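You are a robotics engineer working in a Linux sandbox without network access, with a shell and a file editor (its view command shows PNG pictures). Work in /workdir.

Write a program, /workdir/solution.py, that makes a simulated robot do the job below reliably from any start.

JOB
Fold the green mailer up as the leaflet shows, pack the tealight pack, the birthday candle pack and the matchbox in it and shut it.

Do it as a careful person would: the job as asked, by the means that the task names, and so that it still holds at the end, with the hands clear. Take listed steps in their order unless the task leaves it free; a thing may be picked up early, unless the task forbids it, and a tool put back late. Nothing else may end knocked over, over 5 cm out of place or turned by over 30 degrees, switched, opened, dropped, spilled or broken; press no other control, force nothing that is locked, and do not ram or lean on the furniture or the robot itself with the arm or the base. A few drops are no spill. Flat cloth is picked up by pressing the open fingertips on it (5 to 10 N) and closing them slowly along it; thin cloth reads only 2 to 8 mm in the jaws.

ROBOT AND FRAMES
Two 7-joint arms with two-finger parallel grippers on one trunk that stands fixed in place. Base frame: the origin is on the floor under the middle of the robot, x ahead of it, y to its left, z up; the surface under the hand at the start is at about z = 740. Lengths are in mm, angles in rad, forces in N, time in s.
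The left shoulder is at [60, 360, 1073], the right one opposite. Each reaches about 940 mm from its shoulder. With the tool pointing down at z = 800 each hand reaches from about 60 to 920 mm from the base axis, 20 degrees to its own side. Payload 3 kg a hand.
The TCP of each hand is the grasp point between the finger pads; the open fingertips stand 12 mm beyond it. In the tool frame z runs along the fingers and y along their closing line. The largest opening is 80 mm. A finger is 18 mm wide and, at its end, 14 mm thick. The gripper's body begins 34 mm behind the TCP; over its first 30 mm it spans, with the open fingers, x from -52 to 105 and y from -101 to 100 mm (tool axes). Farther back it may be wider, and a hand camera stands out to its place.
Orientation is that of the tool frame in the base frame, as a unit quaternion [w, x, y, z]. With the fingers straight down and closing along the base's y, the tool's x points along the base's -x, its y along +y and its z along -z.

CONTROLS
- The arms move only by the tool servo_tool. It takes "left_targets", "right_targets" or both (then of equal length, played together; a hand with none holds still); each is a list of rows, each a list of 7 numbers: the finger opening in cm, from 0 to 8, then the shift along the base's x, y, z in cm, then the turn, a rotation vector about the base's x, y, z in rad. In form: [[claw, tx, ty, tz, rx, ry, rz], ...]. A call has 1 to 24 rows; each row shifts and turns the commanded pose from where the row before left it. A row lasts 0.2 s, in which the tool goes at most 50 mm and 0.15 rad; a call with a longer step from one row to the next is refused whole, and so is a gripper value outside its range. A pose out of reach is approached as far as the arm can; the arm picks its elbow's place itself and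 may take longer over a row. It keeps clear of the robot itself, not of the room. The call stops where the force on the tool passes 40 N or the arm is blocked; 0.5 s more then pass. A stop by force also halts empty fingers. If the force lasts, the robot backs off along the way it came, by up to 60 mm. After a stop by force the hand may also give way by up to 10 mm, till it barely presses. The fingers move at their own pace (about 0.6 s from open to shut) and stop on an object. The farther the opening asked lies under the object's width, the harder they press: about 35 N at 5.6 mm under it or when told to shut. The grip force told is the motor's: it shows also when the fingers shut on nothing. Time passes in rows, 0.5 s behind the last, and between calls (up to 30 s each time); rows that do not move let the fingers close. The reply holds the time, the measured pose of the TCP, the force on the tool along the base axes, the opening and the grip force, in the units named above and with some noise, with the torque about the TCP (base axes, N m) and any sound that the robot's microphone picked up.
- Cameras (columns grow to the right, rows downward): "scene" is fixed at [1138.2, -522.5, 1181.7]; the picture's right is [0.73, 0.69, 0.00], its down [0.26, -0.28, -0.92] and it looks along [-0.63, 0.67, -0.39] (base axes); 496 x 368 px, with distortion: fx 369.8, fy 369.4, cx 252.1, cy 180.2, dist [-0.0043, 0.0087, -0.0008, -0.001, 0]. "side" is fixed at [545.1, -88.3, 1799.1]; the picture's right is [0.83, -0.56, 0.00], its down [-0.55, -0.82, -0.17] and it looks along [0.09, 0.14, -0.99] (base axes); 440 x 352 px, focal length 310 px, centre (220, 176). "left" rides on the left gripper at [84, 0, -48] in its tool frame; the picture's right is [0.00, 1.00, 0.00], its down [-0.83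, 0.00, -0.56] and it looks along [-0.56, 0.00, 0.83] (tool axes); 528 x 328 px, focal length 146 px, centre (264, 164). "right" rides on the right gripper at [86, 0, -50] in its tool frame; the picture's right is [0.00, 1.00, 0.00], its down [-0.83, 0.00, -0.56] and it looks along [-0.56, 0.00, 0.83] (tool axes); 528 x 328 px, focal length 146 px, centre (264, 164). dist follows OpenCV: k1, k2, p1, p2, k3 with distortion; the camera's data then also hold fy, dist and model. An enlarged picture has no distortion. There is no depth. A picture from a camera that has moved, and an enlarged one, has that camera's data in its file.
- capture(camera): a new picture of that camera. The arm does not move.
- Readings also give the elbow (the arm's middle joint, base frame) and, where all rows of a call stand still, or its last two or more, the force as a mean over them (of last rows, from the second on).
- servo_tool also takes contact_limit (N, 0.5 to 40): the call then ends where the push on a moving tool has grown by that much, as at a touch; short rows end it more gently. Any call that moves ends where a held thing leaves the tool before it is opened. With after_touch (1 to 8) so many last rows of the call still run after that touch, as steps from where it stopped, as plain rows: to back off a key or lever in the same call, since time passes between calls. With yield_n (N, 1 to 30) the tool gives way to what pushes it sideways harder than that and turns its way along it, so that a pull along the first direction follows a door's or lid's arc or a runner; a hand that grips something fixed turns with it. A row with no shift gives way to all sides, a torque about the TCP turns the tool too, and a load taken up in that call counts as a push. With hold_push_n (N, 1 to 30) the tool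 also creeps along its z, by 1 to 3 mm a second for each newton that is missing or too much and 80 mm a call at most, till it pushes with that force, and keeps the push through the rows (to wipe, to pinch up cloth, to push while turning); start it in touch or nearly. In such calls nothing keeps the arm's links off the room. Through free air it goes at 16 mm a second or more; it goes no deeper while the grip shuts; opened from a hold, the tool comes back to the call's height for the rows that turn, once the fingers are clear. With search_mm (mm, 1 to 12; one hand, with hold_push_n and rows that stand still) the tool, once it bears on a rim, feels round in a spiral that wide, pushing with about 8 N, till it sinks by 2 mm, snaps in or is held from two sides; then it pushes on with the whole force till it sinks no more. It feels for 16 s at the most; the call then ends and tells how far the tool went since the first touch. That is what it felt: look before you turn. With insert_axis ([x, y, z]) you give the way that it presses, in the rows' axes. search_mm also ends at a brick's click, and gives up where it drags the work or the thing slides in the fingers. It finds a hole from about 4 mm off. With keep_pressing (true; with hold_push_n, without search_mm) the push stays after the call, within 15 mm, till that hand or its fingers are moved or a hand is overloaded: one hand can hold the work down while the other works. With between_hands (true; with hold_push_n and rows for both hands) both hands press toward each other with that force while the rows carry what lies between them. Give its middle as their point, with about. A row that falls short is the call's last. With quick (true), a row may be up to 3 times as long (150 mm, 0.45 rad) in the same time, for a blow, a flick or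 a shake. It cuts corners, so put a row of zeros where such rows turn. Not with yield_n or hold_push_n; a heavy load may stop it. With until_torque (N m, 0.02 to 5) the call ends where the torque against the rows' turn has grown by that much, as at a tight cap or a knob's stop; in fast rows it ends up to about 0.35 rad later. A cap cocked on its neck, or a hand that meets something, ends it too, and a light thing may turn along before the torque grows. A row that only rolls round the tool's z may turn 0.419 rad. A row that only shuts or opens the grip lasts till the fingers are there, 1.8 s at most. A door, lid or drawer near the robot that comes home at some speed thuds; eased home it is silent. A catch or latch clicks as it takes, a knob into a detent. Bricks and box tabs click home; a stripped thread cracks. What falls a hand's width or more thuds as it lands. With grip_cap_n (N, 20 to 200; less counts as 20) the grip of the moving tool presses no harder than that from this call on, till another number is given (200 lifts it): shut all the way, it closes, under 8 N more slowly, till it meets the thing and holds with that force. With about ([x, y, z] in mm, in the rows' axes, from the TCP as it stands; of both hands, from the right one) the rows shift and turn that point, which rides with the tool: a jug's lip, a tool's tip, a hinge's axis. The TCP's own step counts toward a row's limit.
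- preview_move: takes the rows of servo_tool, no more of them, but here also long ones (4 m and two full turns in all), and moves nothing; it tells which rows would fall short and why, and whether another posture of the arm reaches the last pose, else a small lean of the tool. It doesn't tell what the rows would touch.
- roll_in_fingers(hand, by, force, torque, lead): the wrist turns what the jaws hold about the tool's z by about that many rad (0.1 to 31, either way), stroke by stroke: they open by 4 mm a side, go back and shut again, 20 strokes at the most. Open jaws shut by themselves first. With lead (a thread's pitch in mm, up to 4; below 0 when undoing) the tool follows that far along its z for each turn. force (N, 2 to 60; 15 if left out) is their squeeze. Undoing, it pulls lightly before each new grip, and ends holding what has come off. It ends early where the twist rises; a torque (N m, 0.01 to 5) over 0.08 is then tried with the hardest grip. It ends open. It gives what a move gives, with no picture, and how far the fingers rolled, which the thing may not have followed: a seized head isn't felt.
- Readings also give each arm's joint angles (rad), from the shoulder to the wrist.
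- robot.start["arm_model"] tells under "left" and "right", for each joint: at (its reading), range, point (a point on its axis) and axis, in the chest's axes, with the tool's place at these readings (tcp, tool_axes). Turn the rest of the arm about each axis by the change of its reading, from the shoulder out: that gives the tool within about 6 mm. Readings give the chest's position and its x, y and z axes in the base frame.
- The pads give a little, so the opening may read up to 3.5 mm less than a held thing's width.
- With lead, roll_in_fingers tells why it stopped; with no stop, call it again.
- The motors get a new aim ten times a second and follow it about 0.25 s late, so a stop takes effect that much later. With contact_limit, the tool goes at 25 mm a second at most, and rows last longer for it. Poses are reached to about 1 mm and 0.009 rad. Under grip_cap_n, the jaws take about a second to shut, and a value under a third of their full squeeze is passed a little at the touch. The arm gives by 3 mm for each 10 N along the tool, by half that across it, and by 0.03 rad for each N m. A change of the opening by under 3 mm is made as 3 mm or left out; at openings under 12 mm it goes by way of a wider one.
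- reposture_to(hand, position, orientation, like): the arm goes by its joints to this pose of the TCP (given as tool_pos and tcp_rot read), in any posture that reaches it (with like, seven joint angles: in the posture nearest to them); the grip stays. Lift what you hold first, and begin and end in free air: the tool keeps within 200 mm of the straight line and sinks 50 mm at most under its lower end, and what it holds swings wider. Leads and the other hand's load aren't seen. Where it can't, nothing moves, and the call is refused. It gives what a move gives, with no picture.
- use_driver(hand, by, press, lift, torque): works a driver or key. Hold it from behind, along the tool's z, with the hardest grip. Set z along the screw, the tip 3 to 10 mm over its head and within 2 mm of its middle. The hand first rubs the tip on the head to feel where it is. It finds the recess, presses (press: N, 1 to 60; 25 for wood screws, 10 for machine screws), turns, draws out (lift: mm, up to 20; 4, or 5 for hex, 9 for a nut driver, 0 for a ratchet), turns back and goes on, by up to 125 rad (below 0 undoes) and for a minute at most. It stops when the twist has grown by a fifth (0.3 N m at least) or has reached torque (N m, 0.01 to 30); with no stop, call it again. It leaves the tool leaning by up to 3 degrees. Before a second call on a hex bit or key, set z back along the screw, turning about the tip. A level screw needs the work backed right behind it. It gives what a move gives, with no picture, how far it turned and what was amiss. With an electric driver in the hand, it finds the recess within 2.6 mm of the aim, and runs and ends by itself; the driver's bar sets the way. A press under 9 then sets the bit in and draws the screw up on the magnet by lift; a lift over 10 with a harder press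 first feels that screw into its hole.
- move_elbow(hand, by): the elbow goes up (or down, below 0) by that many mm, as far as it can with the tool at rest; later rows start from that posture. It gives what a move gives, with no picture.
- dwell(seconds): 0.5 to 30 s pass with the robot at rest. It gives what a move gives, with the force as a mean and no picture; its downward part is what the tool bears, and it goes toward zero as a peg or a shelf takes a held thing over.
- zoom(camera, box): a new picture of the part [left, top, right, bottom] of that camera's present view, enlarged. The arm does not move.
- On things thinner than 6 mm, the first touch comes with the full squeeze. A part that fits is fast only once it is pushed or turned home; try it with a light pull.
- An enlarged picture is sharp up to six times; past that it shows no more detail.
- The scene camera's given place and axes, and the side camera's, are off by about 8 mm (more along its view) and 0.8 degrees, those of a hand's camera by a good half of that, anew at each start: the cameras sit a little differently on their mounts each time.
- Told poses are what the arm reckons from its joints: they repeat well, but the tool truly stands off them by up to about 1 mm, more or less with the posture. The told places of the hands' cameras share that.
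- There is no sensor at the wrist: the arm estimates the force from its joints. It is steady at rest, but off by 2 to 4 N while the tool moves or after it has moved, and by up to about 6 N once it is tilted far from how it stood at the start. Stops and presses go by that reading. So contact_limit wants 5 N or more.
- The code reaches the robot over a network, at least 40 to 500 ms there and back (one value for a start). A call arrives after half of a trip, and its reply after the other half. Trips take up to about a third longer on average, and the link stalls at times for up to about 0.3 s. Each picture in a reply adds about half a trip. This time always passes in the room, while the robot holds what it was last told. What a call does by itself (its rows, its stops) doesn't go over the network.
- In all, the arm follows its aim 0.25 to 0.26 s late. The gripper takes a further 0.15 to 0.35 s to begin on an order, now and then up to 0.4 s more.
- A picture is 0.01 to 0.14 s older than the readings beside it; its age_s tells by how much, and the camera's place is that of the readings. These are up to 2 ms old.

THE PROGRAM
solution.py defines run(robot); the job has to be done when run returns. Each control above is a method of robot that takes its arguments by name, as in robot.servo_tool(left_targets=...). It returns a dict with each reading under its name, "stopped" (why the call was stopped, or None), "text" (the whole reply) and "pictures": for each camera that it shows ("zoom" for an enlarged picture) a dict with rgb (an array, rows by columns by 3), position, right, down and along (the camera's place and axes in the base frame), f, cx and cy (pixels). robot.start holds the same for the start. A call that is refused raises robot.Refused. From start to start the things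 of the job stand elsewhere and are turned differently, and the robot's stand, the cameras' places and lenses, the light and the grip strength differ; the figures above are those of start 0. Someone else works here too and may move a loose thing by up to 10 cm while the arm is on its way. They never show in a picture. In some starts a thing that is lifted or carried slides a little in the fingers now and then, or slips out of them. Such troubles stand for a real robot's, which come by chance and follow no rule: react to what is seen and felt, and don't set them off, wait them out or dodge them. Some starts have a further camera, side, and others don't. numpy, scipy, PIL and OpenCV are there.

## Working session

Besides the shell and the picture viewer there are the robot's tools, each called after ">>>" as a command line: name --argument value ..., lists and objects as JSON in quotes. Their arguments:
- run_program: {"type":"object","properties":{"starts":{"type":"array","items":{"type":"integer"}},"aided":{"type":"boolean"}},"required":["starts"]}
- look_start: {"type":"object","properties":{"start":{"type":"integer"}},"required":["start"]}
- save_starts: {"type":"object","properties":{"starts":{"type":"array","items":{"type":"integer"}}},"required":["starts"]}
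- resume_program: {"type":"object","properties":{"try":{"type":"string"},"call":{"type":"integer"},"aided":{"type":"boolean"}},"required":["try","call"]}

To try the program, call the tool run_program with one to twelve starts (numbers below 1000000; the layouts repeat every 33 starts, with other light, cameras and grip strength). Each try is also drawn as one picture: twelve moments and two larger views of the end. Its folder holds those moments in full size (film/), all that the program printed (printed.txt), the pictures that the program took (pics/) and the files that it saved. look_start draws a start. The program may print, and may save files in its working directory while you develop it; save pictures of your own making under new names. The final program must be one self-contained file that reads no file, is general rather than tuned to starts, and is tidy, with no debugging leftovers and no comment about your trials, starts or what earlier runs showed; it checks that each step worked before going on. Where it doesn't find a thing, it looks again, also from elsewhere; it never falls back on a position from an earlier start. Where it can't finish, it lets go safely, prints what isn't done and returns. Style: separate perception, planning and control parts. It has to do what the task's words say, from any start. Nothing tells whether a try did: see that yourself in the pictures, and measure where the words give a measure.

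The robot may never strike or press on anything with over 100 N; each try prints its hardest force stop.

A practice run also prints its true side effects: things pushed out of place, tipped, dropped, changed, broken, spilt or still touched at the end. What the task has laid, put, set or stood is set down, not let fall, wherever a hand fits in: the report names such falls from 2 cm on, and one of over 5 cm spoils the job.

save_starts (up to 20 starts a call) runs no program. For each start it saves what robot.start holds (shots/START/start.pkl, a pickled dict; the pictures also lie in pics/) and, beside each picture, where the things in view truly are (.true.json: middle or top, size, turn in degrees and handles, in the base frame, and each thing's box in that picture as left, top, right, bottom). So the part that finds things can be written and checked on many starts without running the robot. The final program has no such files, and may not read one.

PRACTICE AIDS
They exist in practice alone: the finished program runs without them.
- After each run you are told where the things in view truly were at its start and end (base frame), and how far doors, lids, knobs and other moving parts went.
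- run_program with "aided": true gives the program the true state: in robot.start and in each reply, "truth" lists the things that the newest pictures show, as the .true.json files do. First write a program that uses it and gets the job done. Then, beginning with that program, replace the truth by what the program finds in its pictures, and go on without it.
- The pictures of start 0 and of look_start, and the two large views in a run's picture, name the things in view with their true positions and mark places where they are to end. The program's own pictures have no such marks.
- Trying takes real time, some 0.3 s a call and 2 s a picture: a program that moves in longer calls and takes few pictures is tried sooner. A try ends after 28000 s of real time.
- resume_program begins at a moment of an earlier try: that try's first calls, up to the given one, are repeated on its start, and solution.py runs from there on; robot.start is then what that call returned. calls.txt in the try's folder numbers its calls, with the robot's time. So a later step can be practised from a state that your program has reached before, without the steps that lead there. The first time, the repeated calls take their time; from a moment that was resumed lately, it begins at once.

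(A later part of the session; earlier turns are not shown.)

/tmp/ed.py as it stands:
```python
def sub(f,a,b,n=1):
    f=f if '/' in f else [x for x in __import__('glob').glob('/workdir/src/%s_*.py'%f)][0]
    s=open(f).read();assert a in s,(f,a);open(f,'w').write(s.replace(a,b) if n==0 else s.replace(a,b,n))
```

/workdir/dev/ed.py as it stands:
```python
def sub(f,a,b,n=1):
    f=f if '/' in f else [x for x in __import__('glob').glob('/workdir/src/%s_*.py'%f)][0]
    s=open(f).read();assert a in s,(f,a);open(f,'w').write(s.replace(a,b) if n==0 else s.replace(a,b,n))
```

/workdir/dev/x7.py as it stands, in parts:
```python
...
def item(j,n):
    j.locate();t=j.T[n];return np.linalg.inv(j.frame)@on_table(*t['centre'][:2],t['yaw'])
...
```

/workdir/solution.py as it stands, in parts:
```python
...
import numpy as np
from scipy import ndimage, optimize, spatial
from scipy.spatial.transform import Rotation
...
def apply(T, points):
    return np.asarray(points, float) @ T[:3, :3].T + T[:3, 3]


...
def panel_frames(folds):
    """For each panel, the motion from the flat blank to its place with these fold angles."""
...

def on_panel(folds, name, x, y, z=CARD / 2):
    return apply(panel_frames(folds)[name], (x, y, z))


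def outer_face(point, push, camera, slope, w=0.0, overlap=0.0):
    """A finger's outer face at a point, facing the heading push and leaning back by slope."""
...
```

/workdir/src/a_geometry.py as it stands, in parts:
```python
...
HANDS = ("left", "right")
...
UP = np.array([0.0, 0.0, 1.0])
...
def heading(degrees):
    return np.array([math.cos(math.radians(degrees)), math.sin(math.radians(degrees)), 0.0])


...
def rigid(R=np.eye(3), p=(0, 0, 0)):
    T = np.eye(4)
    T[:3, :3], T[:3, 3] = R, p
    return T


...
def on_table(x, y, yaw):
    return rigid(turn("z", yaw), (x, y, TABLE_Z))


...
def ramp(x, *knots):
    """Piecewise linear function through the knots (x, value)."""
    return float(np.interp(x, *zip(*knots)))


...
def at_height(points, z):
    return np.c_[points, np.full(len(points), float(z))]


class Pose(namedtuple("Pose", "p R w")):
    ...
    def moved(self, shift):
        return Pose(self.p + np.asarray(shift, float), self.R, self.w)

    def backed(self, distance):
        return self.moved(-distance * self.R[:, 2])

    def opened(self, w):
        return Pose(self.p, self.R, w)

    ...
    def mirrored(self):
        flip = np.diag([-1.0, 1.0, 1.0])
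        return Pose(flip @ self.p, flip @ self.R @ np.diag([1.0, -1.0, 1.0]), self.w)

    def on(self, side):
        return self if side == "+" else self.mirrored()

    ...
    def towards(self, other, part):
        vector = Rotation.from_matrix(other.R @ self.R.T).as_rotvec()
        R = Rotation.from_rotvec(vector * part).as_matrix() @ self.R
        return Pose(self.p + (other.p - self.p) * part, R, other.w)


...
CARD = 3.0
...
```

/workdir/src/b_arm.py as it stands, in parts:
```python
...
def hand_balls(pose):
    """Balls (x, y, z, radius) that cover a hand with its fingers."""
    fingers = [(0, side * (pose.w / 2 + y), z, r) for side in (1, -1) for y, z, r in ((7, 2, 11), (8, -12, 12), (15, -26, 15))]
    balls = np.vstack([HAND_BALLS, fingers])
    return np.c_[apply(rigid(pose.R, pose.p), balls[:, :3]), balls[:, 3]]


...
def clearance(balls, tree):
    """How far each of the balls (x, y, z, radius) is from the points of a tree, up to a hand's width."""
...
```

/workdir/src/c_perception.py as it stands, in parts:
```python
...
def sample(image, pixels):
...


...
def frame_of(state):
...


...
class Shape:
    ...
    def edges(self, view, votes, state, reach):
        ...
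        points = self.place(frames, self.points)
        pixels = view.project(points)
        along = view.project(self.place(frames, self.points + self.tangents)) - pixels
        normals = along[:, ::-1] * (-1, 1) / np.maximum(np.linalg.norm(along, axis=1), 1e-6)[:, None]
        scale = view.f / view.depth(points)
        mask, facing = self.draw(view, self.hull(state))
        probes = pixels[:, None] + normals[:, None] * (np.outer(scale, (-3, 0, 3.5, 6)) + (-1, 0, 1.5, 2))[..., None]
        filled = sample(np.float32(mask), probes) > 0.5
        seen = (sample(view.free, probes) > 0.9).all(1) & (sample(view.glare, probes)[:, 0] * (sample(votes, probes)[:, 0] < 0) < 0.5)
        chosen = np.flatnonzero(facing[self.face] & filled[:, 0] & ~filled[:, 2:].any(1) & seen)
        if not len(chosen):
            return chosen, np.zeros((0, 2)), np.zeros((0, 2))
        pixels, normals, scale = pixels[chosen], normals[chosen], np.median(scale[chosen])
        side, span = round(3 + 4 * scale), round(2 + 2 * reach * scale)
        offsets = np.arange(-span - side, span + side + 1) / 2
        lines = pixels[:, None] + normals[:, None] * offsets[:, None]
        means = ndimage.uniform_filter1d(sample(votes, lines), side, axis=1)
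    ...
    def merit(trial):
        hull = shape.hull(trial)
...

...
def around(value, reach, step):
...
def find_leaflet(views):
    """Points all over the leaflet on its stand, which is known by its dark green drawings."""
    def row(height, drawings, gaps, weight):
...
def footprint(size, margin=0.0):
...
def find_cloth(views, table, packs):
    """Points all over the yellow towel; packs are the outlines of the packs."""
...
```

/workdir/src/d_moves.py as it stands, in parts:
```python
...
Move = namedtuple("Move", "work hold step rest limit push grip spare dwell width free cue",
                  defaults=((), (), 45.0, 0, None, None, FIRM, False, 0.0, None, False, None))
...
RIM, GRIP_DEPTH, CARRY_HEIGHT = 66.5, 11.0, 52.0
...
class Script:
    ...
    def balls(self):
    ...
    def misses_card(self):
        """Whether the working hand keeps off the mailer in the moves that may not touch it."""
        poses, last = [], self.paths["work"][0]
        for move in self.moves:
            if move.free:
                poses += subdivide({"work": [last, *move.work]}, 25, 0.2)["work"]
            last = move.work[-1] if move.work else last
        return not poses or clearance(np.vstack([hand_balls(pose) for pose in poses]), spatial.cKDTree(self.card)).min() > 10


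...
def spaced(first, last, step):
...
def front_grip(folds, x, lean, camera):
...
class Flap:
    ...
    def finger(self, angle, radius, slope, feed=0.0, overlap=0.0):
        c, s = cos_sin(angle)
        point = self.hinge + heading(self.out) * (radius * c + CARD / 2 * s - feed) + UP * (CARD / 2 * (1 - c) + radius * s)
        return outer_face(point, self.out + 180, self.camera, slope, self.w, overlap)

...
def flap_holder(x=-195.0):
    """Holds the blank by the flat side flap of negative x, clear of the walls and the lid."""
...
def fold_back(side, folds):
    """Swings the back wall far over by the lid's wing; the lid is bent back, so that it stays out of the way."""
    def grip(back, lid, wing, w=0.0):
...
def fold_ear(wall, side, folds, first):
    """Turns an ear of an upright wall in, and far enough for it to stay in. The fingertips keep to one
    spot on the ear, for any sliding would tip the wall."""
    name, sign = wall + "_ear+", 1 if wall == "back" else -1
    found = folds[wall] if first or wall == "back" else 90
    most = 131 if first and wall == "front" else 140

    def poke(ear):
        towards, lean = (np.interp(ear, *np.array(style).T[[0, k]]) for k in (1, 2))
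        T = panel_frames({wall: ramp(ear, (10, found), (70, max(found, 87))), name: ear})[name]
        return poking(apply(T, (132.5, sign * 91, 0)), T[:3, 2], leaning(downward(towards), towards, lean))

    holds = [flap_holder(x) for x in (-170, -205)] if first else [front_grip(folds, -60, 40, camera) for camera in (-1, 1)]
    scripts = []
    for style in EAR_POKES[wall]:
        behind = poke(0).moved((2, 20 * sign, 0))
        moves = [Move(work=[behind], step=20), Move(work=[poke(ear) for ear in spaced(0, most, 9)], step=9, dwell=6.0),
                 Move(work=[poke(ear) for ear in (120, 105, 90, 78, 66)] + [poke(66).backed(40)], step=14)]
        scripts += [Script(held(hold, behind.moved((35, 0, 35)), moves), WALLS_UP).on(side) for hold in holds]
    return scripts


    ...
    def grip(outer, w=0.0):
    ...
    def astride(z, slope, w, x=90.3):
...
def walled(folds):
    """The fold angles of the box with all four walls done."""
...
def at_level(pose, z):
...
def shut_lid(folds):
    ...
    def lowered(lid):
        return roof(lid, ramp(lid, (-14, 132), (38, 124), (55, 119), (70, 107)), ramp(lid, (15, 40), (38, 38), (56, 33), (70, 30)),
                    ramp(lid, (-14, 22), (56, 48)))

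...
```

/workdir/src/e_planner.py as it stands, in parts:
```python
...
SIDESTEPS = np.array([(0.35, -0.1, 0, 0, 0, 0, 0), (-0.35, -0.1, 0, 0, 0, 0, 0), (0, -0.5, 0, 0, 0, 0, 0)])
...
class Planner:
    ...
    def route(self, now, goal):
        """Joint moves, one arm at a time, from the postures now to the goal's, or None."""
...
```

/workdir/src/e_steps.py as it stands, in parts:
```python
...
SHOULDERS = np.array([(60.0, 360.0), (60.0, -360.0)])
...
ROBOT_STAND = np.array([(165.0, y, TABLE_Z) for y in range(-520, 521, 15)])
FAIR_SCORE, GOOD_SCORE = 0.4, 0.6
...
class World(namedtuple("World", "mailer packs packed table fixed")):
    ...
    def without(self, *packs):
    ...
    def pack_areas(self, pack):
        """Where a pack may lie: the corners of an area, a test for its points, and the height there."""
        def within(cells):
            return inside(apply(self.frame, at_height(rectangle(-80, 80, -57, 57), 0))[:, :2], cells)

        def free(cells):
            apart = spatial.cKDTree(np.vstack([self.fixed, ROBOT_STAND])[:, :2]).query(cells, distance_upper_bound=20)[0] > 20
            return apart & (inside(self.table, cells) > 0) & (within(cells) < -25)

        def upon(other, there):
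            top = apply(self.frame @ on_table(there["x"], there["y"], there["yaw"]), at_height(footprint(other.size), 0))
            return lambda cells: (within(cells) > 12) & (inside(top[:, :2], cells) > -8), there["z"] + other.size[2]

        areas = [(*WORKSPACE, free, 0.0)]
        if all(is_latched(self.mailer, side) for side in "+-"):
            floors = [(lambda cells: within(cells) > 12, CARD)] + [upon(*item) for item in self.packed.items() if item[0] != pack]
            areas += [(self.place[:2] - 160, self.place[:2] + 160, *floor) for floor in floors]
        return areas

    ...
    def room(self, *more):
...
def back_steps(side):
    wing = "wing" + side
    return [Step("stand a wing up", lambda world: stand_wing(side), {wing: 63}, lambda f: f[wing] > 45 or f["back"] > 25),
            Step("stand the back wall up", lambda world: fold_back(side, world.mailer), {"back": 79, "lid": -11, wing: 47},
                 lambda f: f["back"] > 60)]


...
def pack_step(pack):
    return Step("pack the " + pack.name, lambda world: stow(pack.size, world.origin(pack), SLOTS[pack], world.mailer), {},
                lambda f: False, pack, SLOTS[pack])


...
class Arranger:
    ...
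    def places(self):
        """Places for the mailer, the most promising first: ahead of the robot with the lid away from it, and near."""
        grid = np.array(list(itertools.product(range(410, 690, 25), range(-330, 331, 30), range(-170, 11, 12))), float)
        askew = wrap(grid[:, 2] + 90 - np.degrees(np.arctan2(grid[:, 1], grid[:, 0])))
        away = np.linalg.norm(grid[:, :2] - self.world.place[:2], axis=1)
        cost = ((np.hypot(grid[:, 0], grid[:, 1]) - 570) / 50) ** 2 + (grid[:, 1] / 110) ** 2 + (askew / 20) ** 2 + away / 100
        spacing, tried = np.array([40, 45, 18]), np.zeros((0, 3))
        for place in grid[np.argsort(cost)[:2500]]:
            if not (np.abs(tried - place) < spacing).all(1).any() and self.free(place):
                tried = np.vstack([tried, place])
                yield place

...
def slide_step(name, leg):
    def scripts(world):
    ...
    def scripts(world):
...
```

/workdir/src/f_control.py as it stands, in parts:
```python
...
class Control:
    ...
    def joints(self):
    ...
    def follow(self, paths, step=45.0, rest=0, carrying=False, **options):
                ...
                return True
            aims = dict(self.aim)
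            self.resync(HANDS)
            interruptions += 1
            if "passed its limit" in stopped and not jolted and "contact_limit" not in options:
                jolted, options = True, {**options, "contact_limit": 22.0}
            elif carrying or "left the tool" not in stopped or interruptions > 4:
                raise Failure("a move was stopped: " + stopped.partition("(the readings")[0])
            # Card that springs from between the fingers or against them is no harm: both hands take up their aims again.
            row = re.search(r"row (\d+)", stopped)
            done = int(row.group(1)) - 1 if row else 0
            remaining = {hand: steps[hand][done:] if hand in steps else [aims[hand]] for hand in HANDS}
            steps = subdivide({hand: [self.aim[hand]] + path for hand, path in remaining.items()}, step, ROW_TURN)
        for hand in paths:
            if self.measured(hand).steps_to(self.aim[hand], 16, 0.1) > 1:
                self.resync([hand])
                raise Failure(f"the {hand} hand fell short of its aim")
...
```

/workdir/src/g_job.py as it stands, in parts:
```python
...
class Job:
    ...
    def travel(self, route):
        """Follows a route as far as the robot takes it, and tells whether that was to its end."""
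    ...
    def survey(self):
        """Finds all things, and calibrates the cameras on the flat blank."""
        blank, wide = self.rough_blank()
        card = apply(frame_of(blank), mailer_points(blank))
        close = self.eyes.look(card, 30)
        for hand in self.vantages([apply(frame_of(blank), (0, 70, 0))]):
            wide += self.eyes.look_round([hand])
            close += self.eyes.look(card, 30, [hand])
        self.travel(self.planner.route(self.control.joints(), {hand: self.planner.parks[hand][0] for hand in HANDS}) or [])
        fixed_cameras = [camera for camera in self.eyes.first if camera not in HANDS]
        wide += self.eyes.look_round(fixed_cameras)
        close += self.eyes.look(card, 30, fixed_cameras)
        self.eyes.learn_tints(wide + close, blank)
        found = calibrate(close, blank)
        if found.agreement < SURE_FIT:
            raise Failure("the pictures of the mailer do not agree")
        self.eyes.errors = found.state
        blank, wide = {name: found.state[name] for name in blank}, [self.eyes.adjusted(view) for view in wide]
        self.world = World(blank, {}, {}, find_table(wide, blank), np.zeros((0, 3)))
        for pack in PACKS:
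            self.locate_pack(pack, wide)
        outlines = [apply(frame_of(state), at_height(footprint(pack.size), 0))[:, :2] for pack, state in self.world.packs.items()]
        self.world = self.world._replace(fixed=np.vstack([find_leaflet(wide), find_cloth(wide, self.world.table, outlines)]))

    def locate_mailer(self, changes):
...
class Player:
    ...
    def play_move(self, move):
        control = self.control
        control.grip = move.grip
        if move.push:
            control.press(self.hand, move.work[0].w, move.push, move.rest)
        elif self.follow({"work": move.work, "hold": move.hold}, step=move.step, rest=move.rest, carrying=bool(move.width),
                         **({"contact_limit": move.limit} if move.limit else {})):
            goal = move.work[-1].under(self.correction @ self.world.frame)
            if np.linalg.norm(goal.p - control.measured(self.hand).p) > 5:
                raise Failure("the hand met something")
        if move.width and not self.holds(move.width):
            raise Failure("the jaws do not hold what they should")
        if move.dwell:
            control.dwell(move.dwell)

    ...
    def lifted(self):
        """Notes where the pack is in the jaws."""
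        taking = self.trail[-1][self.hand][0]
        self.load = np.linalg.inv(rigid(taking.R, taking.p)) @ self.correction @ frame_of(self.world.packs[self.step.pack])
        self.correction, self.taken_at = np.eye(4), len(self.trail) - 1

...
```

```bash
cd /workdir && rm -rf src_pre && cp -r src src_pre && cat > dev/reflow.py <<'EOF'
import glob
def sub(path, old, new):
    s = open(path).read()
    assert s.count(old) == 1, (path, old, s.count(old))
    open(path, 'w').write(s.replace(old, new))
def brk(path, old, indent):
    """old holds a | where the line is to be broken"""
    a, b = old.split('§')
    sub(path, a + ' ' + b if ' ' + b in open(path).read() and (a + ' ' + b) in open(path).read() else a + b, a + '\n' + ' ' * indent + b)
B, C, D, P, S, F, G = ('src/%s.py' % n for n in 'b_arm c_perception d_moves e_planner e_steps f_control g_job'.split())
brk(B, '(94, 0, -62, 22), (58, 0, -80, 22),§(0, 0, -125, 48)', 7)
brk(B, 'y), z, r) for side in (1, -1)§for y, z, r in', 15)
brk(B, '(180, 25, 58),§(135, 58, 50)', 12)
sub(C, '''seen = (sample(view.free, probes) > 0.9).all(1) & (sample(view.glare, probes)[:, 0] * (sample(votes, probes)[:, 0] < 0) < 0.5)''',
 '''seen = ((sample(view.free, probes) > 0.9).all(1)
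                & (sample(view.glare, probes)[:, 0] * (sample(votes, probes)[:, 0] < 0) < 0.5))''')
brk(C, 'merit({**state, name: value})§- 4 * abs(value', 40)
brk(C, '"y": around(state["y"], shift, step),§"yaw"', 12)
brk(C, '[(-70, -20)], 0.08)§+ row(105', 14)
brk(D, 'work=[p.mirrored() for p in m.work], hold=[p.mirrored() for p in m.hold])§for m in self.moves]', 17)
sub(D, '''        return not poses or clearance(np.vstack([hand_balls(pose) for pose in poses]), spatial.cKDTree(self.card)).min() > 10''',
 '''        return not poses or clearance(np.vstack([hand_balls(pose) for pose in poses]),
                                      spatial.cKDTree(self.card)).min() > 10''')
brk(D, '[Move(hold=[self.touching.moved(UP * 4)], step=12),§Move(', 16)
brk(D, 'Move(hold=[self.grip], rest=4),§Move(hold=[self.grip.moved(-UP)])]', 16)
brk(D, '"front", x, -116, 270 - lean, camera, w),§folds["front"])', 20)
sub(D, '''point = self.hinge + heading(self.out) * (radius * c + CARD / 2 * s - feed) + UP * (CARD / 2 * (1 - c) + radius * s)''',
 '''point = (self.hinge + heading(self.out) * (radius * c + CARD / 2 * s - feed)
                 + UP * (CARD / 2 * (1 - c) + radius * s))''')
brk(D, 'Move(work=[grip.opened(40)], step=12),§Move(work=[grip], rest=4),', 17)
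brk(D, '30) for back in spaced(145, 90, 10)],§step=12),', 22)
sub(D, '''holds = [flap_holder(x) for x in (-170, -205)] if first else [front_grip(folds, -60, 40, camera) for camera in (-1, 1)]''',
 '''holds = [flap_holder(x) for x in (-170, -205)] if first else [
        front_grip(folds, -60, 40, camera) for camera in (-1, 1)]''')
brk(D, '(110 * side, -160)),§(0, 6), (0, 180)):', 46)
brk(D, '[at_level(leaving, CARRY_HEIGHT)], leaving),§[folds]))', 30)
brk(D, 'grip(folds["tuck"], 60).backed(50), moves),§[walled(folds)]).on(side))', 30)
sub(D, '''(70, 107)), ramp(lid, (15, 40), (38, 38), (56, 33), (70, 30)),
                    ramp(lid, (-14, 22), (56, 48)))''', '''(70, 107)),
                    ramp(lid, (15, 40), (38, 38), (56, 33), (70, 30)), ramp(lid, (-14, 22), (56, 48)))''')
brk(D, '[astride.towards(lowered(lid), 0.5)],§step=4),', 17)
brk(D, 'moves + homing), [walled(folds)]).on(side)§for lean in', 12)
brk(P, 'np.concatenate([balls[:, :, links],§np.zeros(', 33)
brk(P, '+ np.abs(found[role][0][:, 0, 2])§for role in roles]', 18)
brk(P, 'dict(zip(("work", "hold"), order)), now)§for order in', 21)
brk(P, 'for d in SIDESTEPS]§for hand in HANDS})', 33)
sub(S, '''            apart = spatial.cKDTree(np.vstack([self.fixed, ROBOT_STAND])[:, :2]).query(cells, distance_upper_bound=20)[0] > 20
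''', '''            others = spatial.cKDTree(np.vstack([self.fixed, ROBOT_STAND])[:, :2])
            apart = others.query(cells, distance_upper_bound=20)[0] > 20
''')
brk(S, 'on_table(there["x"], there["y"], there["yaw"]),§at_height(footprint(other.size), 0))', 24)
sub(S, '''            floors = [(lambda cells: within(cells) > 12, CARD)] + [upon(*item) for item in self.packed.items() if item[0] != pack]
''', '''            floors = [(lambda cells: within(cells) > 12, CARD)]
            floors += [upon(*item) for item in self.packed.items() if item[0] != pack]
''')
brk(S, '{"front": 85},§lambda f: f["front"] > 70)]', 17)
brk(S, '{wing: 63},§lambda f: f[wing] > 45', 17)
sub(S, '''fold_back(side, world.mailer), {"back": 79, "lid": -11, wing: 47},
                 lambda f: f["back"] > 60)]''', '''fold_back(side, world.mailer),
                 {"back": 79, "lid": -11, wing: 47}, lambda f: f["back"] > 60)]''')
sub(S, '''SLOTS[pack], world.mailer), {},
                lambda f: False''', '''SLOTS[pack], world.mailer),
                {}, lambda f: False''')
brk(S, '{"tuck": 68, "lid": -19},§lambda f: f["tuck"] > 42),', 17)
brk(S, 'min(4 * i, 11)), self.margins[1]))§for i in reversed', 19)
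sub(S, '''cost = ((np.hypot(grid[:, 0], grid[:, 1]) - 570) / 50) ** 2 + (grid[:, 1] / 110) ** 2 + (askew / 20) ** 2 + away / 100''',
 '''cost = (((np.hypot(grid[:, 0], grid[:, 1]) - 570) / 50) ** 2 + (grid[:, 1] / 110) ** 2
                + (askew / 20) ** 2 + away / 100)''')
brk(S, 'slide_step("", leg).scripts(world), world.frame,§self.room, self.now, 0.3):', 59)
brk(S, 'world.frame, world.without(step.pack).room(),§self.now, GOOD_SCORE)', 39)
brk(S, '- world.mailer["yaw"]§for x, y in SHOULDERS]', 20)
brk(F, 'for hand, path in steps.items()},§**options)', 33)
sub(F, '# Card that springs from between the fingers or against them is no harm: both hands take up their aims again.',
 '# Card that springs out of the fingers or against them does no harm: both hands take up their aims again.')
brk(F, 'np.vstack([points[::1 + len(points) // 60] + d§for d in', 28)
sub(G, '''        self.travel(self.planner.route(self.control.joints(), {hand: self.planner.parks[hand][0] for hand in HANDS}) or [])
''', '''        parked = {hand: self.planner.parks[hand][0] for hand in HANDS}
        self.travel(self.planner.route(self.control.joints(), parked) or [])
''')
brk(G, 'at_height(footprint(pack.size), 0))[:, :2]§for pack, state in', 20)
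sub(G, '''        self.world = self.world._replace(fixed=np.vstack([find_leaflet(wide), find_cloth(wide, self.world.table, outlines)]))
''', '''        fixed = np.vstack([find_leaflet(wide), find_cloth(wide, self.world.table, outlines)])
        self.world = self.world._replace(fixed=fixed)
''')
brk(G, '25) + views, mailer,§state["z"] + pack.size[2])', 36)
brk(G, 'world.without(step.pack).room(),§self.control.joints())', 39)
sub(G, '''rest=move.rest, carrying=bool(move.width),
                         **({''', '''rest=move.rest,
                         carrying=bool(move.width), **({''')
sub(G, '''        self.load = np.linalg.inv(rigid(taking.R, taking.p)) @ self.correction @ frame_of(self.world.packs[self.step.pack])
''', '''        lying = self.correction @ frame_of(self.world.packs[self.step.pack])
        self.load = np.linalg.inv(rigid(taking.R, taking.p)) @ lying
''')
EOF
python3 dev/reflow.py && awk 'length>120 {print FILENAME":"FNR": "$0}' src/*.py; python3 - <<'EOF'
import ast,glob,difflib
for f in sorted(glob.glob('/workdir/src/*.py')):
    a=ast.unparse(ast.parse(open(f.replace('/src/','/src_pre/')).read())).splitlines()
    b=ast.unparse(ast.parse(open(f).read())).splitlines()
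    for l in difflib.unified_diff(a,b,lineterm='',n=0): print(l[:200])
EOF
for f in src/*.py; do echo $f; tail -c 60 $f | cat -A | tail -3; done
```

```text
--- 
+++ 
@@ -51 +51,2 @@
-            apart = spatial.cKDTree(np.vstack([self.fixed, ROBOT_STAND])[:, :2]).query(cells, distance_upper_bound=20)[0] > 20
+            others = spatial.cKDTree(np.vstack([self.fixed, ROBOT_STAND])[:, :2])
+            apart = others.query(cells, distance_upper_bound=20)[0] > 20
@@ -59 +60,2 @@
-            floors = [(lambda cells: within(cells) > 12, CARD)] + [upon(*item) for item in self.packed.items() if item[0] != pack]
+            floors = [(lambda cells: within(cells) > 12, CARD)]
+            floors += [upon(*item) for item in self.packed.items() if item[0] != pack]
--- 
+++ 
@@ -62 +62,2 @@
-        self.travel(self.planner.route(self.control.joints(), {hand: self.planner.parks[hand][0] for hand in HANDS}) or [])
+        parked = {hand: self.planner.parks[hand][0] for hand in HANDS}
+        self.travel(self.planner.route(self.control.joints(), parked) or [])
@@ -76 +77,2 @@
-        self.world = self.world._replace(fixed=np.vstack([find_leaflet(wide), find_cloth(wide, self.world.table, outlines)]))
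+        fixed = np.vstack([find_leaflet(wide), find_cloth(wide, self.world.table, outlines)])
+        self.world = self.world._replace(fixed=fixed)
@@ -209 +211,2 @@
-        self.load = np.linalg.inv(rigid(taking.R, taking.p)) @ self.correction @ frame_of(self.world.packs[self.step.pack])
+        lying = self.correction @ frame_of(self.world.packs[self.step.pack])
+        self.load = np.linalg.inv(rigid(taking.R, taking.p)) @ lying
src/a_geometry.py
    return name.translate(str.maketrans("+-", "-+"))$
$
$
src/b_arm.py
., :3], distance_upper_bound=180)[0] - balls[..., 3], 90)$
$
$
src/c_perception.py
(cells, TABLE_Z + 5), at_height(cells[::2], TABLE_Z + 30)])$
src/d_moves.py
on(side)$
            for lean in (78, 70) for side in "+-"]$
src/e_planner.py
elf.route(now, self.first_postures({hand: q[None]}, now))$
$
$
src/e_steps.py
[0].name, layout.legs[0]) if layout.legs else layout.way[0]$
src/f_control.py
       view.tint = self.tints.get(view.camera, view.tint)$
$
$
src/g_job.py
se:$
        print("The mailer is folded, packed and shut.")$
```

```bash
cd /workdir && cat > final.sh <<'EOF'
#!/bin/bash
cd /workdir
python3 - <<'PY'
import glob
parts=[open(f).read().strip('\n') for f in sorted(glob.glob('src/[a-g]_*.py'))]
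open('solution.py','w').write('\n\n\n'.join(parts)+'\n')
PY
python3 - <<'PY'
import ast,re,collections
s=open('/workdir/solution.py').read(); t=ast.parse(s)
defs=set()
for n in ast.walk(t):
    if isinstance(n,(ast.FunctionDef,ast.ClassDef)): defs.add(n.name)
    elif isinstance(n,ast.Name) and isinstance(n.ctx,ast.Store): defs.add(n.id)
    elif isinstance(n,ast.alias): defs.add((n.asname or n.name).split('.')[0])
    elif isinstance(n,ast.Attribute) and isinstance(n.ctx,ast.Store): defs.add(n.attr)
c=collections.Counter(re.findall(r'\w+',s))
print('unused:',[d for d in sorted(defs) if c[d]<2])
top=collections.Counter(n.name for n in t.body if isinstance(n,(ast.FunctionDef,ast.ClassDef)))
print('twice:',[k for k,v in top.items() if v>1], 'lines',s.count('\n'), 'open(' in s, 'truth' in s)
PY
EOF
chmod +x final.sh && ./final.sh && (time OMP_NUM_THREADS=1 python dev/sim.py 0) 2>&1 | tail -30; ./final.sh; grep -c "" solution.py
```

```text
unused: ['on_panel', 'optimize']
twice: [] lines 2373 True False
0 front >535,150,-74 BACK >535,150,-62 SIDE+ >560,60,-86 SIDE- tealight >510,120,-74 candle >535,180,-50 matchbox >560,60,-86 LID 26s

real	0m26.765s
user	0m24.976s
sys	0m1.134s
unused: ['on_panel', 'optimize']
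twice: [] lines 2373 True False
2373
```

```bash
cd /workdir && grep -n "open(" solution.py | head; python3 - <<'EOF'
exec(open('/workdir/dev/ed.py').read())
sub('a','from scipy import ndimage, optimize, spatial','from scipy import ndimage, spatial')
sub('d','''def on_panel(folds, name, x, y, z=CARD / 2):
    return apply(panel_frames(folds)[name], (x, y, z))


''','')
EOF
grep -n "optimize\|on_panel" dev/aid.py dev/sim.py | head; ./final.sh; grep -n "#" solution.py
```

```text
1367:    def from_half_open():
1388:        first, moves = from_half_open() if folds["lid"] > 20 else from_upright()
dev/aid.py:32:    v=optimize.least_squares(lambda v:np.r_[(apply(on_table(*v),at_height(A,0))[:,:2]-B).ravel(),v[2]-m['yaw']],[*m['centre'][:2],m['yaw']]).x
unused: []
twice: [] lines 2369 True False
37:# ----------------------------------------------------------------- geometry
155:# ------------------------------------------------------- model of the mailer
236:# ---------------------------------------------------------- model of an arm
365:# --------------------------------------------------------------- perception
366:# Things are found by their colour, in pictures that are laid over each other on
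367:# the table; then the outlines of their models are fitted to all pictures at once.
377:COLOURS = {  # votes from -1 to 1, by how much redder and bluer than the table a pixel is
686:        if "ear" in name:  # An ear shows against the table only while it stands out.
821:# ------------------------------------------ planning: the moves of each step
822:# A step is a script for a working hand and a holding hand, written in the
823:# mailer frame for the side of positive x and mirrored for the other.
1133:EAR_POKES = {  # by the ear's angle: the heading of the wrist and its lean
1390:# --------------------------------------------------------- planning: the arms
1577:# ------------------------------------- planning: the steps and where to do them
1721:    # A wing that stands up is in the way of the working hand, so its side is left to the last.
1915:# ------------------------------------------------------------------ control
1977:            # Card that springs out of the fingers or against them does no harm: both hands take up their aims again.
2098:# ------------------------------------------------------------------ the job
2126:    # -- looking
2221:    # -- acting
```

```bash
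cd /workdir && sed -i '1i from scipy import optimize' dev/aid.py && head -3 dev/aid.py && cp solution.py final_v1.py && rm -rf src_bak_111 && cp -r src src_bak_111 && python3 -c "import solution; print('ok')"
```

```text
from scipy import optimize
# ---- dev only
import pickle,time
ok
```

>>> run_program --starts '[20,21,22,23,24]' --aided false

```text
start 20: the program ran to its end; ended at 1245 s after 776 calls; force stops 0; side effects: none; picture: runs/111_start20/film.png
truly, at the start (base frame, mm): green mailer middle [467.0, 63.0, 741.0], turned -40.0 degrees; tealight pack middle [687.0, -172.0, 749.0], turned -38.0 degrees; green mailer inside top [470.0, 66.0, 743.0], turned -40.0 degrees; birthday candle pack middle [784.0, -251.0, 748.0], turned 52.0 degrees; matchbox middle [826.0, 13.0, 748.0], turned -37.0 degrees; green mailer lid middle [584.0, 202.0, 741.0], turned to -0.0 degrees (shut 90.0, open 0.0); green mailer tuck flap middle [639.0, 268.0, 741.0], turned to -0.0 degrees (shut 90.0, open 0.0); green mailer right lid wing middle [662.0, 138.0, 741.0], turned to 0.0 degrees (shut 90.0, open 0.0); green mailer back wall middle [526.0, 133.0, 741.0], turned to -0.0 degrees (shut 90.0, open 0.0); green mailer left lid wing middle [507.0, 268.0, 741.0], turned to 0.0 degrees (shut 90.0, open 0.0); green mailer right back ear middle [610.0, 61.0, 741.0], turned to 0.0 degrees (shut 90.0, open 0.0); green mailer left back ear middle [440.0, 204.0, 741.0], turned to 0.0 degrees (shut 90.0, open 0.0); green mailer right inner wall middle [614.0, -60.0, 741.0], turned to 0.0 degrees (shut 90.0, open 0.0); green mailer right front ear middle [494.0, -77.0, 741.0], turned to -0.0 degrees (shut 90.0, open 0.0); green mailer right wall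 top middle [587.0, -38.0, 741.0], turned to 0.0 degrees (shut 90.0, open 0.0); green mailer right outer wall middle [560.0, -15.0, 741.0], turned to -0.0 degrees (shut 90.0, open 0.0)
truly, at the end (base frame, mm): green mailer middle [556.0, 119.0, 741.0], turned -73.0 degrees; tealight pack middle [563.0, 98.0, 752.0], turned -163.0 degrees; green mailer inside top [560.0, 120.0, 743.0], turned -73.0 degrees; birthday candle pack middle [550.0, 143.0, 751.0], turned 17.0 degrees; matchbox middle [560.0, 95.0, 770.0], turned -163.0 degrees; green mailer lid middle [557.0, 119.0, 804.0], turned to 91.4 degrees (shut 90.0, open 0.0); green mailer left wall top middle [531.0, 200.0, 807.0], turned to 88.1 degrees (shut 90.0, open 0.0); green mailer right wall top middle [582.0, 38.0, 807.0], turned to 89.7 degrees (shut 90.0, open 0.0); green mailer front wall middle [500.0, 102.0, 774.0], turned to 89.4 degrees (shut 90.0, open 0.0); green mailer tuck flap middle [503.0, 102.0, 773.0], turned to 88.1 degrees (shut 90.0, open 0.0); green mailer right lid wing middle [580.0, 46.0, 780.0], turned to 89.3 degrees (shut 90.0, open 0.0); green mailer left lid wing middle [535.0, 193.0, 780.0], turned to 89.1 degrees (shut 90.0, open 0.0); green mailer back wall middle [612.0, 136.0, 774.0], turned to 90.8 degrees (shut 90.0, open 0.0); green mailer left inner wall middle [532.0, 197.0, 775.0], turned to 91.2 degrees (shut 90.0, open 0.0); green mailer right inner wall middle [580.0, 41.0, 775.0], turned to 89.6 degrees (shut 90.0, open 0.0); green mailer right outer wall middle [582.0, 34.0, 774.0], turned to 89.6 degrees (shut 90.0, open 0.0)
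truly, parts that move: green mailer lid turns from 90 (shut) to 0 (open) degrees: -0 at the start, -38 to 91.5 on the way, 91.4 at the end; green mailer tuck flap turns from 90 (shut) to 0 (open) degrees: -0 at the start, -11.5 to 130.2 on the way, 88.1 at the end; green mailer right lid wing turns from 90 (shut) to 0 (open) degrees: 0 at the start, 0 to 151.7 on the way, 89.3 at the end; green mailer back wall turns from 90 (shut) to 0 (open) degrees: -0 at the start, -0 to 100 on the way, 90.8 at the end; green mailer left lid wing turns from 90 (shut) to 0 (open) degrees: 0 at the start, 0 to 148.8 on the way, 89.1 at the end; green mailer right back ear turns from 90 (shut) to 0 (open) degrees: 0 at the start, -1.1 to 131.2 on the way, 89.5 at the end; green mailer left back ear turns from 90 (shut) to 0 (open) degrees: 0 at the start, -6.7 to 132.2 on the way, 89.5 at the end; green mailer right inner wall turns from 90 (shut) to 0 (open) degrees: 0 at the start, 0 to 130.9 on the way, 89.6 at the end
Trying to move the matchbox: the matchbox has moved.
The mailer is folded, packed and shut.

start 21: the program ran to its end; ended at 1048 s after 726 calls; force stops 0; side effects: none; picture: runs/111_start21/film.png
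truly, at the start (base frame, mm): green mailer middle [411.0, -159.0, 741.0], turned -65.0 degrees; tealight pack middle [297.0, -362.0, 749.0], turned -5.0 degrees; green mailer inside top [415.0, -157.0, 743.0], turned -65.0 degrees; birthday candle pack middle [344.0, -459.0, 748.0], turned -78.0 degrees; matchbox middle [486.0, -449.0, 748.0], turned -25.0 degrees; green mailer left back ear middle [446.0, -20.0, 741.0], turned to 0.0 degrees (shut 90.0, open 0.0); green mailer left lid wing middle [533.0, 10.0, 741.0], turned to 0.0 degrees (shut 90.0, open 0.0); green mailer back wall middle [494.0, -120.0, 741.0], turned to -0.0 degrees (shut 90.0, open 0.0); green mailer lid middle [575.0, -82.0, 741.0], turned to -0.0 degrees (shut 90.0, open 0.0); green mailer left outer wall middle [360.0, -49.0, 741.0], turned to -0.0 degrees (shut 90.0, open 0.0); green mailer left wall top middle [345.0, -17.0, 741.0], turned to 0.0 degrees (shut 90.0, open 0.0); green mailer left inner wall middle [330.0, 15.0, 741.0], turned to 0.0 degrees (shut 90.0, open 0.0); green mailer tuck flap middle [653.0, -45.0, 741.0], turned to -0.0 degrees (shut 90.0, open 0.0); green mailer right lid wing middle [619.0, -173.0, 741.0], turned to 0.0 degrees (shut 90.0, open 0.0); green mailer right back ear middle [540.0, -221.0, 741.0], turned to 0.0 degrees (shut 90.0, open 0.0); green mailer left front ear middle [282.0, -96.0, 741.0], turned to -0.0 degrees (shut 90.0, open 0.0)
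truly, at the end (base frame, mm): green mailer middle [572.0, -97.0, 741.0], turned -97.0 degrees; tealight pack middle [575.0, -123.0, 752.0], turned 174.0 degrees; green mailer inside top [576.0, -98.0, 743.0], turned -97.0 degrees; birthday candle pack middle [578.0, -72.0, 751.0], turned 173.0 degrees; matchbox middle [565.0, -121.0, 770.0], turned 173.0 degrees; green mailer lid middle [572.0, -97.0, 804.0], turned to 91.3 degrees (shut 90.0, open 0.0); green mailer left wall top middle [581.0, -13.0, 807.0], turned to 88.2 degrees (shut 90.0, open 0.0); green mailer right wall top middle [562.0, -182.0, 807.0], turned to 83.4 degrees (shut 90.0, open 0.0); green mailer front wall middle [513.0, -90.0, 774.0], turned to 89.4 degrees (shut 90.0, open 0.0); green mailer tuck flap middle [516.0, -91.0, 773.0], turned to 88.3 degrees (shut 90.0, open 0.0); green mailer left lid wing middle [581.0, -20.0, 780.0], turned to 89.0 degrees (shut 90.0, open 0.0); green mailer right lid wing middle [564.0, -174.0, 780.0], turned to 90.2 degrees (shut 90.0, open 0.0); green mailer back wall middle [630.0, -104.0, 774.0], turned to 91.0 degrees (shut 90.0, open 0.0); green mailer left inner wall middle [581.0, -16.0, 775.0], turned to 91.2 degrees (shut 90.0, open 0.0); green mailer right inner wall middle [562.0, -178.0, 775.0], turned to 96.0 degrees (shut 90.0, open 0.0); green mailer left outer wall middle [582.0, -9.0, 774.0], turned to 89.6 degrees (shut 90.0, open 0.0)
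truly, parts that move: green mailer left back ear turns from 90 (shut) to 0 (open) degrees: 0 at the start, -12.4 to 131.8 on the way, 89.5 at the end; green mailer left lid wing turns from 90 (shut) to 0 (open) degrees: 0 at the start, 0 to 150.8 on the way, 89 at the end; green mailer back wall turns from 90 (shut) to 0 (open) degrees: -0 at the start, -0.3 to 106 on the way, 91 at the end; green mailer lid turns from 90 (shut) to 0 (open) degrees: -0 at the start, -37.1 to 91.5 on the way, 91.3 at the end; green mailer left outer wall turns from 90 (shut) to 0 (open) degrees: -0 at the start, -0 to 90.4 on the way, 89.6 at the end; green mailer left wall top turns from 90 (shut) to 0 (open) degrees: 0 at the start, -3.1 to 91 on the way, 88.2 at the end; green mailer left inner wall turns from 90 (shut) to 0 (open) degrees: 0 at the start, -4.3 to 128.7 on the way, 91.2 at the end; green mailer tuck flap turns from 90 (shut) to 0 (open) degrees: -0 at the start, -11.8 to 130 on the way, 88.3 at the end
The mailer is folded, packed and shut.

start 22: the program ran to its end; ended at 1260 s after 701 calls; force stops 0; side effects: none; picture: runs/111_start22/film.png
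truly, at the start (base frame, mm): green mailer middle [530.0, 182.0, 741.0], turned -48.0 degrees; tealight pack middle [590.0, -63.0, 749.0], turned -149.0 degrees; green mailer inside top [533.0, 185.0, 743.0], turned -48.0 degrees; birthday candle pack middle [762.0, -119.0, 748.0], turned -15.0 degrees; matchbox middle [682.0, -181.0, 748.0], turned -31.0 degrees; green mailer back wall middle [599.0, 243.0, 741.0], turned to -0.0 degrees (shut 90.0, open 0.0); green mailer lid middle [666.0, 302.0, 741.0], turned to -0.0 degrees (shut 90.0, open 0.0); green mailer right back ear middle [671.0, 158.0, 741.0], turned to 0.0 degrees (shut 90.0, open 0.0); green mailer left back ear middle [524.0, 325.0, 741.0], turned to 0.0 degrees (shut 90.0, open 0.0); green mailer right lid wing middle [733.0, 227.0, 741.0], turned to 0.0 degrees (shut 90.0, open 0.0); green mailer right outer wall middle [610.0, 91.0, 741.0], turned to -0.0 degrees (shut 90.0, open 0.0); green mailer left lid wing middle [599.0, 378.0, 741.0], turned to 0.0 degrees (shut 90.0, open 0.0); green mailer left outer wall middle [450.0, 273.0, 741.0], turned to -0.0 degrees (shut 90.0, open 0.0); green mailer right wall top middle [634.0, 65.0, 741.0], turned to 0.0 degrees (shut 90.0, open 0.0); green mailer front wall middle [462.0, 122.0, 741.0], turned to 0.0 degrees (shut 90.0, open 0.0); green mailer left wall top middle [426.0, 300.0, 741.0], turned to 0.0 degrees (shut 90.0, open 0.0)
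truly, at the end (base frame, mm): green mailer middle [557.0, 61.0, 742.0], turned -86.0 degrees; tealight pack middle [565.0, 38.0, 752.0], turned 5.0 degrees; green mailer inside top [561.0, 62.0, 743.0], turned -86.0 degrees; birthday candle pack middle [558.0, 85.0, 752.0], turned -177.0 degrees; matchbox middle [552.0, 33.0, 770.0], turned -176.0 degrees; green mailer lid middle [558.0, 61.0, 804.0], turned to 91.5 degrees (shut 90.0, open 0.0); green mailer right wall top middle [563.0, -24.0, 807.0], turned to 86.8 degrees (shut 90.0, open 0.0); green mailer left wall top middle [551.0, 146.0, 806.0], turned to 94.8 degrees (shut 90.0, open 0.0); green mailer front wall middle [498.0, 57.0, 774.0], turned to 89.4 degrees (shut 90.0, open 0.0); green mailer tuck flap middle [501.0, 57.0, 773.0], turned to 88.1 degrees (shut 90.0, open 0.0); green mailer right lid wing middle [564.0, -16.0, 780.0], turned to 89.1 degrees (shut 90.0, open 0.0); green mailer left lid wing middle [552.0, 139.0, 780.0], turned to 88.1 degrees (shut 90.0, open 0.0); green mailer back wall middle [615.0, 65.0, 774.0], turned to 90.8 degrees (shut 90.0, open 0.0); green mailer right inner wall middle [563.0, -20.0, 775.0], turned to 92.5 degrees (shut 90.0, open 0.0); green mailer left inner wall middle [551.0, 143.0, 774.0], turned to 85.5 degrees (shut 90.0, open 0.0); green mailer right outer wall middle [563.0, -27.0, 774.0], turned to 89.6 degrees (shut 90.0, open 0.0)
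truly, parts that move: green mailer back wall turns from 90 (shut) to 0 (open) degrees: -0 at the start, -0 to 104.8 on the way, 90.8 at the end; green mailer lid turns from 90 (shut) to 0 (open) degrees: -0 at the start, -39.6 to 91.5 on the way, 91.5 at the end; green mailer right back ear turns from 90 (shut) to 0 (open) degrees: 0 at the start, -1.2 to 132.9 on the way, 89.5 at the end; green mailer left back ear turns from 90 (shut) to 0 (open) degrees: 0 at the start, -13.7 to 130.1 on the way, 89.5 at the end; green mailer right lid wing turns from 90 (shut) to 0 (open) degrees: 0 at the start, 0 to 149.5 on the way, 89.1 at the end; green mailer right outer wall turns from 90 (shut) to 0 (open) degrees: -0 at the start, -0 to 90.4 on the way, 89.6 at the end; green mailer left lid wing turns from 90 (shut) to 0 (open) degrees: 0 at the start, 0 to 148.8 on the way, 88.1 at the end; green mailer left outer wall turns from 90 (shut) to 0 (open) degrees: -0 at the start, -0.1 to 90.4 on the way, 89.6 at the end
The mailer is folded, packed and shut.

start 23: the program ran to its end; ended at 1194 s after 798 calls; force stops 0; side effects: none; picture: runs/111_start23/film.png
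truly, at the start (base frame, mm): green mailer middle [558.0, -202.0, 741.0], turned -8.0 degrees; tealight pack middle [417.0, -422.0, 749.0], turned -137.0 degrees; green mailer inside top [558.0, -198.0, 743.0], turned -8.0 degrees; birthday candle pack middle [440.0, -543.0, 748.0], turned 86.0 degrees; matchbox middle [598.0, -435.0, 748.0], turned 125.0 degrees; green mailer left back ear middle [460.0, -97.0, 741.0], turned to 0.0 degrees (shut 90.0, open 0.0); green mailer left front ear middle [435.0, -275.0, 741.0], turned to -0.0 degrees (shut 90.0, open 0.0); green mailer left lid wing middle [483.0, -7.0, 741.0], turned to 0.0 degrees (shut 90.0, open 0.0); green mailer front wall middle [545.0, -292.0, 741.0], turned to 0.0 degrees (shut 90.0, open 0.0); yellow tea towel middle [682.0, -607.0, 761.0], its own corners [[777.0, -525.0, 741.0], [730.0, -614.0, 741.0], [734.0, -697.0, 741.0], [509.0, -550.0, 741.0]], 24% lying open; green mailer left wall top middle [402.0, -180.0, 741.0], turned to 0.0 degrees (shut 90.0, open 0.0); green mailer left inner wall middle [367.0, -175.0, 741.0], turned to 0.0 degrees (shut 90.0, open 0.0); green mailer left outer wall middle [438.0, -185.0, 741.0], turned to -0.0 degrees (shut 90.0, open 0.0); green mailer back wall middle [570.0, -111.0, 741.0], turned to -0.0 degrees (shut 90.0, open 0.0); green mailer lid middle [583.0, -22.0, 741.0], turned to -0.0 degrees (shut 90.0, open 0.0); green mailer right front ear middle [655.0, -306.0, 741.0], turned to -0.0 degrees (shut 90.0, open 0.0)
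truly, at the end (base frame, mm): green mailer middle [568.0, -63.0, 741.0], turned -94.0 degrees; tealight pack middle [562.0, -83.0, 752.0], turned 174.0 degrees; green mailer inside top [572.0, -63.0, 743.0], turned -94.0 degrees; birthday candle pack middle [569.0, -37.0, 751.0], turned 176.0 degrees; matchbox middle [557.0, -84.0, 770.0], turned -5.0 degrees; green mailer lid middle [568.0, -63.0, 804.0], turned to 91.2 degrees (shut 90.0, open 0.0); green mailer right wall top middle [562.0, -148.0, 807.0], turned to 88.1 degrees (shut 90.0, open 0.0); green mailer left wall top middle [573.0, 22.0, 807.0], turned to 89.5 degrees (shut 90.0, open 0.0); green mailer front wall middle [509.0, -59.0, 774.0], turned to 89.3 degrees (shut 90.0, open 0.0); green mailer tuck flap middle [512.0, -59.0, 773.0], turned to 88.4 degrees (shut 90.0, open 0.0); green mailer right lid wing middle [564.0, -140.0, 780.0], turned to 89.1 degrees (shut 90.0, open 0.0); green mailer left lid wing middle [574.0, 14.0, 780.0], turned to 89.4 degrees (shut 90.0, open 0.0); green mailer back wall middle [626.0, -67.0, 774.0], turned to 91.1 degrees (shut 90.0, open 0.0); green mailer right inner wall middle [563.0, -144.0, 775.0], turned to 91.3 degrees (shut 90.0, open 0.0); green mailer left inner wall middle [573.0, 18.0, 775.0], turned to 89.9 degrees (shut 90.0, open 0.0); green mailer right front ear middle [529.0, -146.0, 773.0], turned to 89.5 degrees (shut 90.0, open 0.0)
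truly, parts that move: green mailer left back ear turns from 90 (shut) to 0 (open) degrees: 0 at the start, -1.4 to 130.7 on the way, 89.5 at the end; green mailer left front ear turns from 90 (shut) to 0 (open) degrees: -0 at the start, -26.8 to 134.7 on the way, 89.5 at the end; green mailer left lid wing turns from 90 (shut) to 0 (open) degrees: 0 at the start, 0 to 152.1 on the way, 89.4 at the end; green mailer front wall turns from 90 (shut) to 0 (open) degrees: 0 at the start, 0 to 147.7 on the way, 89.3 at the end; green mailer left wall top turns from 90 (shut) to 0 (open) degrees: 0 at the start, -0.4 to 91.6 on the way, 89.5 at the end; green mailer left inner wall turns from 90 (shut) to 0 (open) degrees: 0 at the start, -0.3 to 129.6 on the way, 89.9 at the end; green mailer left outer wall turns from 90 (shut) to 0 (open) degrees: -0 at the start, -0 to 90.4 on the way, 89.6 at the end; green mailer back wall turns from 90 (shut) to 0 (open) degrees: -0 at the start, -0 to 103.2 on the way, 91.1 at the end
Stopped: could not shut the lid. Still to do: shut the lid.

start 24: the program ran to its end; ended at 1158 s after 785 calls; force stops 0; side effects: none; picture: runs/111_start24/film.png
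truly, at the start (base frame, mm): green mailer middle [459.0, 152.0, 741.0], turned -65.0 degrees; tealight pack middle [607.0, -129.0, 749.0], turned 95.0 degrees; green mailer inside top [462.0, 154.0, 743.0], turned -65.0 degrees; birthday candle pack middle [669.0, -40.0, 748.0], turned 158.0 degrees; matchbox middle [781.0, 59.0, 748.0], turned 10.0 degrees; green mailer left lid wing middle [580.0, 321.0, 741.0], turned to 0.0 degrees (shut 90.0, open 0.0); green mailer lid middle [623.0, 230.0, 741.0], turned to -0.0 degrees (shut 90.0, open 0.0); green mailer tuck flap middle [700.0, 267.0, 741.0], turned to -0.0 degrees (shut 90.0, open 0.0); green mailer back wall middle [542.0, 191.0, 741.0], turned to -0.0 degrees (shut 90.0, open 0.0); green mailer left back ear middle [492.0, 291.0, 741.0], turned to 0.0 degrees (shut 90.0, open 0.0); green mailer right lid wing middle [666.0, 139.0, 741.0], turned to 0.0 degrees (shut 90.0, open 0.0); green mailer right inner wall middle [541.0, -22.0, 741.0], turned to 0.0 degrees (shut 90.0, open 0.0); green mailer right wall top middle [526.0, 10.0, 741.0], turned to 0.0 degrees (shut 90.0, open 0.0); green mailer right back ear middle [588.0, 90.0, 741.0], turned to 0.0 degrees (shut 90.0, open 0.0); green mailer left outer wall middle [407.0, 261.0, 741.0], turned to -0.0 degrees (shut 90.0, open 0.0); green mailer right front ear middle [425.0, 13.0, 741.0], turned to -0.0 degrees (shut 90.0, open 0.0)
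truly, at the end (base frame, mm): green mailer middle [558.0, 56.0, 741.0], turned -85.0 degrees; tealight pack middle [560.0, 35.0, 752.0], turned 4.0 degrees; green mailer inside top [562.0, 56.0, 743.0], turned -85.0 degrees; birthday candle pack middle [561.0, 82.0, 751.0], turned 4.0 degrees; matchbox middle [555.0, 32.0, 770.0], turned 5.0 degrees; green mailer lid middle [558.0, 56.0, 804.0], turned to 91.1 degrees (shut 90.0, open 0.0); green mailer left wall top middle [551.0, 141.0, 807.0], turned to 87.8 degrees (shut 90.0, open 0.0); green mailer right wall top middle [565.0, -29.0, 807.0], turned to 88.4 degrees (shut 90.0, open 0.0); green mailer front wall middle [499.0, 51.0, 774.0], turned to 89.2 degrees (shut 90.0, open 0.0); green mailer tuck flap middle [502.0, 52.0, 773.0], turned to 88.5 degrees (shut 90.0, open 0.0); green mailer left lid wing middle [553.0, 131.0, 780.0], turned to 93.4 degrees (shut 90.0, open 0.0); green mailer right lid wing middle [565.0, -21.0, 780.0], turned to 90.4 degrees (shut 90.0, open 0.0); green mailer back wall middle [616.0, 61.0, 774.0], turned to 91.2 degrees (shut 90.0, open 0.0); green mailer left inner wall middle [552.0, 137.0, 775.0], turned to 91.5 degrees (shut 90.0, open 0.0); green mailer right inner wall middle [565.0, -25.0, 775.0], turned to 91.0 degrees (shut 90.0, open 0.0); green mailer left outer wall middle [551.0, 144.0, 774.0], turned to 89.6 degrees (shut 90.0, open 0.0)
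truly, parts that move: green mailer left lid wing turns from 90 (shut) to 0 (open) degrees: 0 at the start, 0 to 158.6 on the way, 93.4 at the end; green mailer lid turns from 90 (shut) to 0 (open) degrees: -0 at the start, -38.2 to 91.5 on the way, 91.1 at the end; green mailer tuck flap turns from 90 (shut) to 0 (open) degrees: -0 at the start, -10.6 to 131.1 on the way, 88.5 at the end; green mailer back wall turns from 90 (shut) to 0 (open) degrees: -0 at the start, -0 to 101.8 on the way, 91.2 at the end; green mailer left back ear turns from 90 (shut) to 0 (open) degrees: 0 at the start, -7.6 to 135.5 on the way, 89.5 at the end; green mailer right lid wing turns from 90 (shut) to 0 (open) degrees: 0 at the start, 0 to 153.7 on the way, 90.4 at the end; green mailer right inner wall turns from 90 (shut) to 0 (open) degrees: 0 at the start, -0.2 to 129.5 on the way, 91 at the end; green mailer right wall top turns from 90 (shut) to 0 (open) degrees: 0 at the start, -0.2 to 89.9 on the way, 88.4 at the end
The mailer is folded, packed and shut.
```

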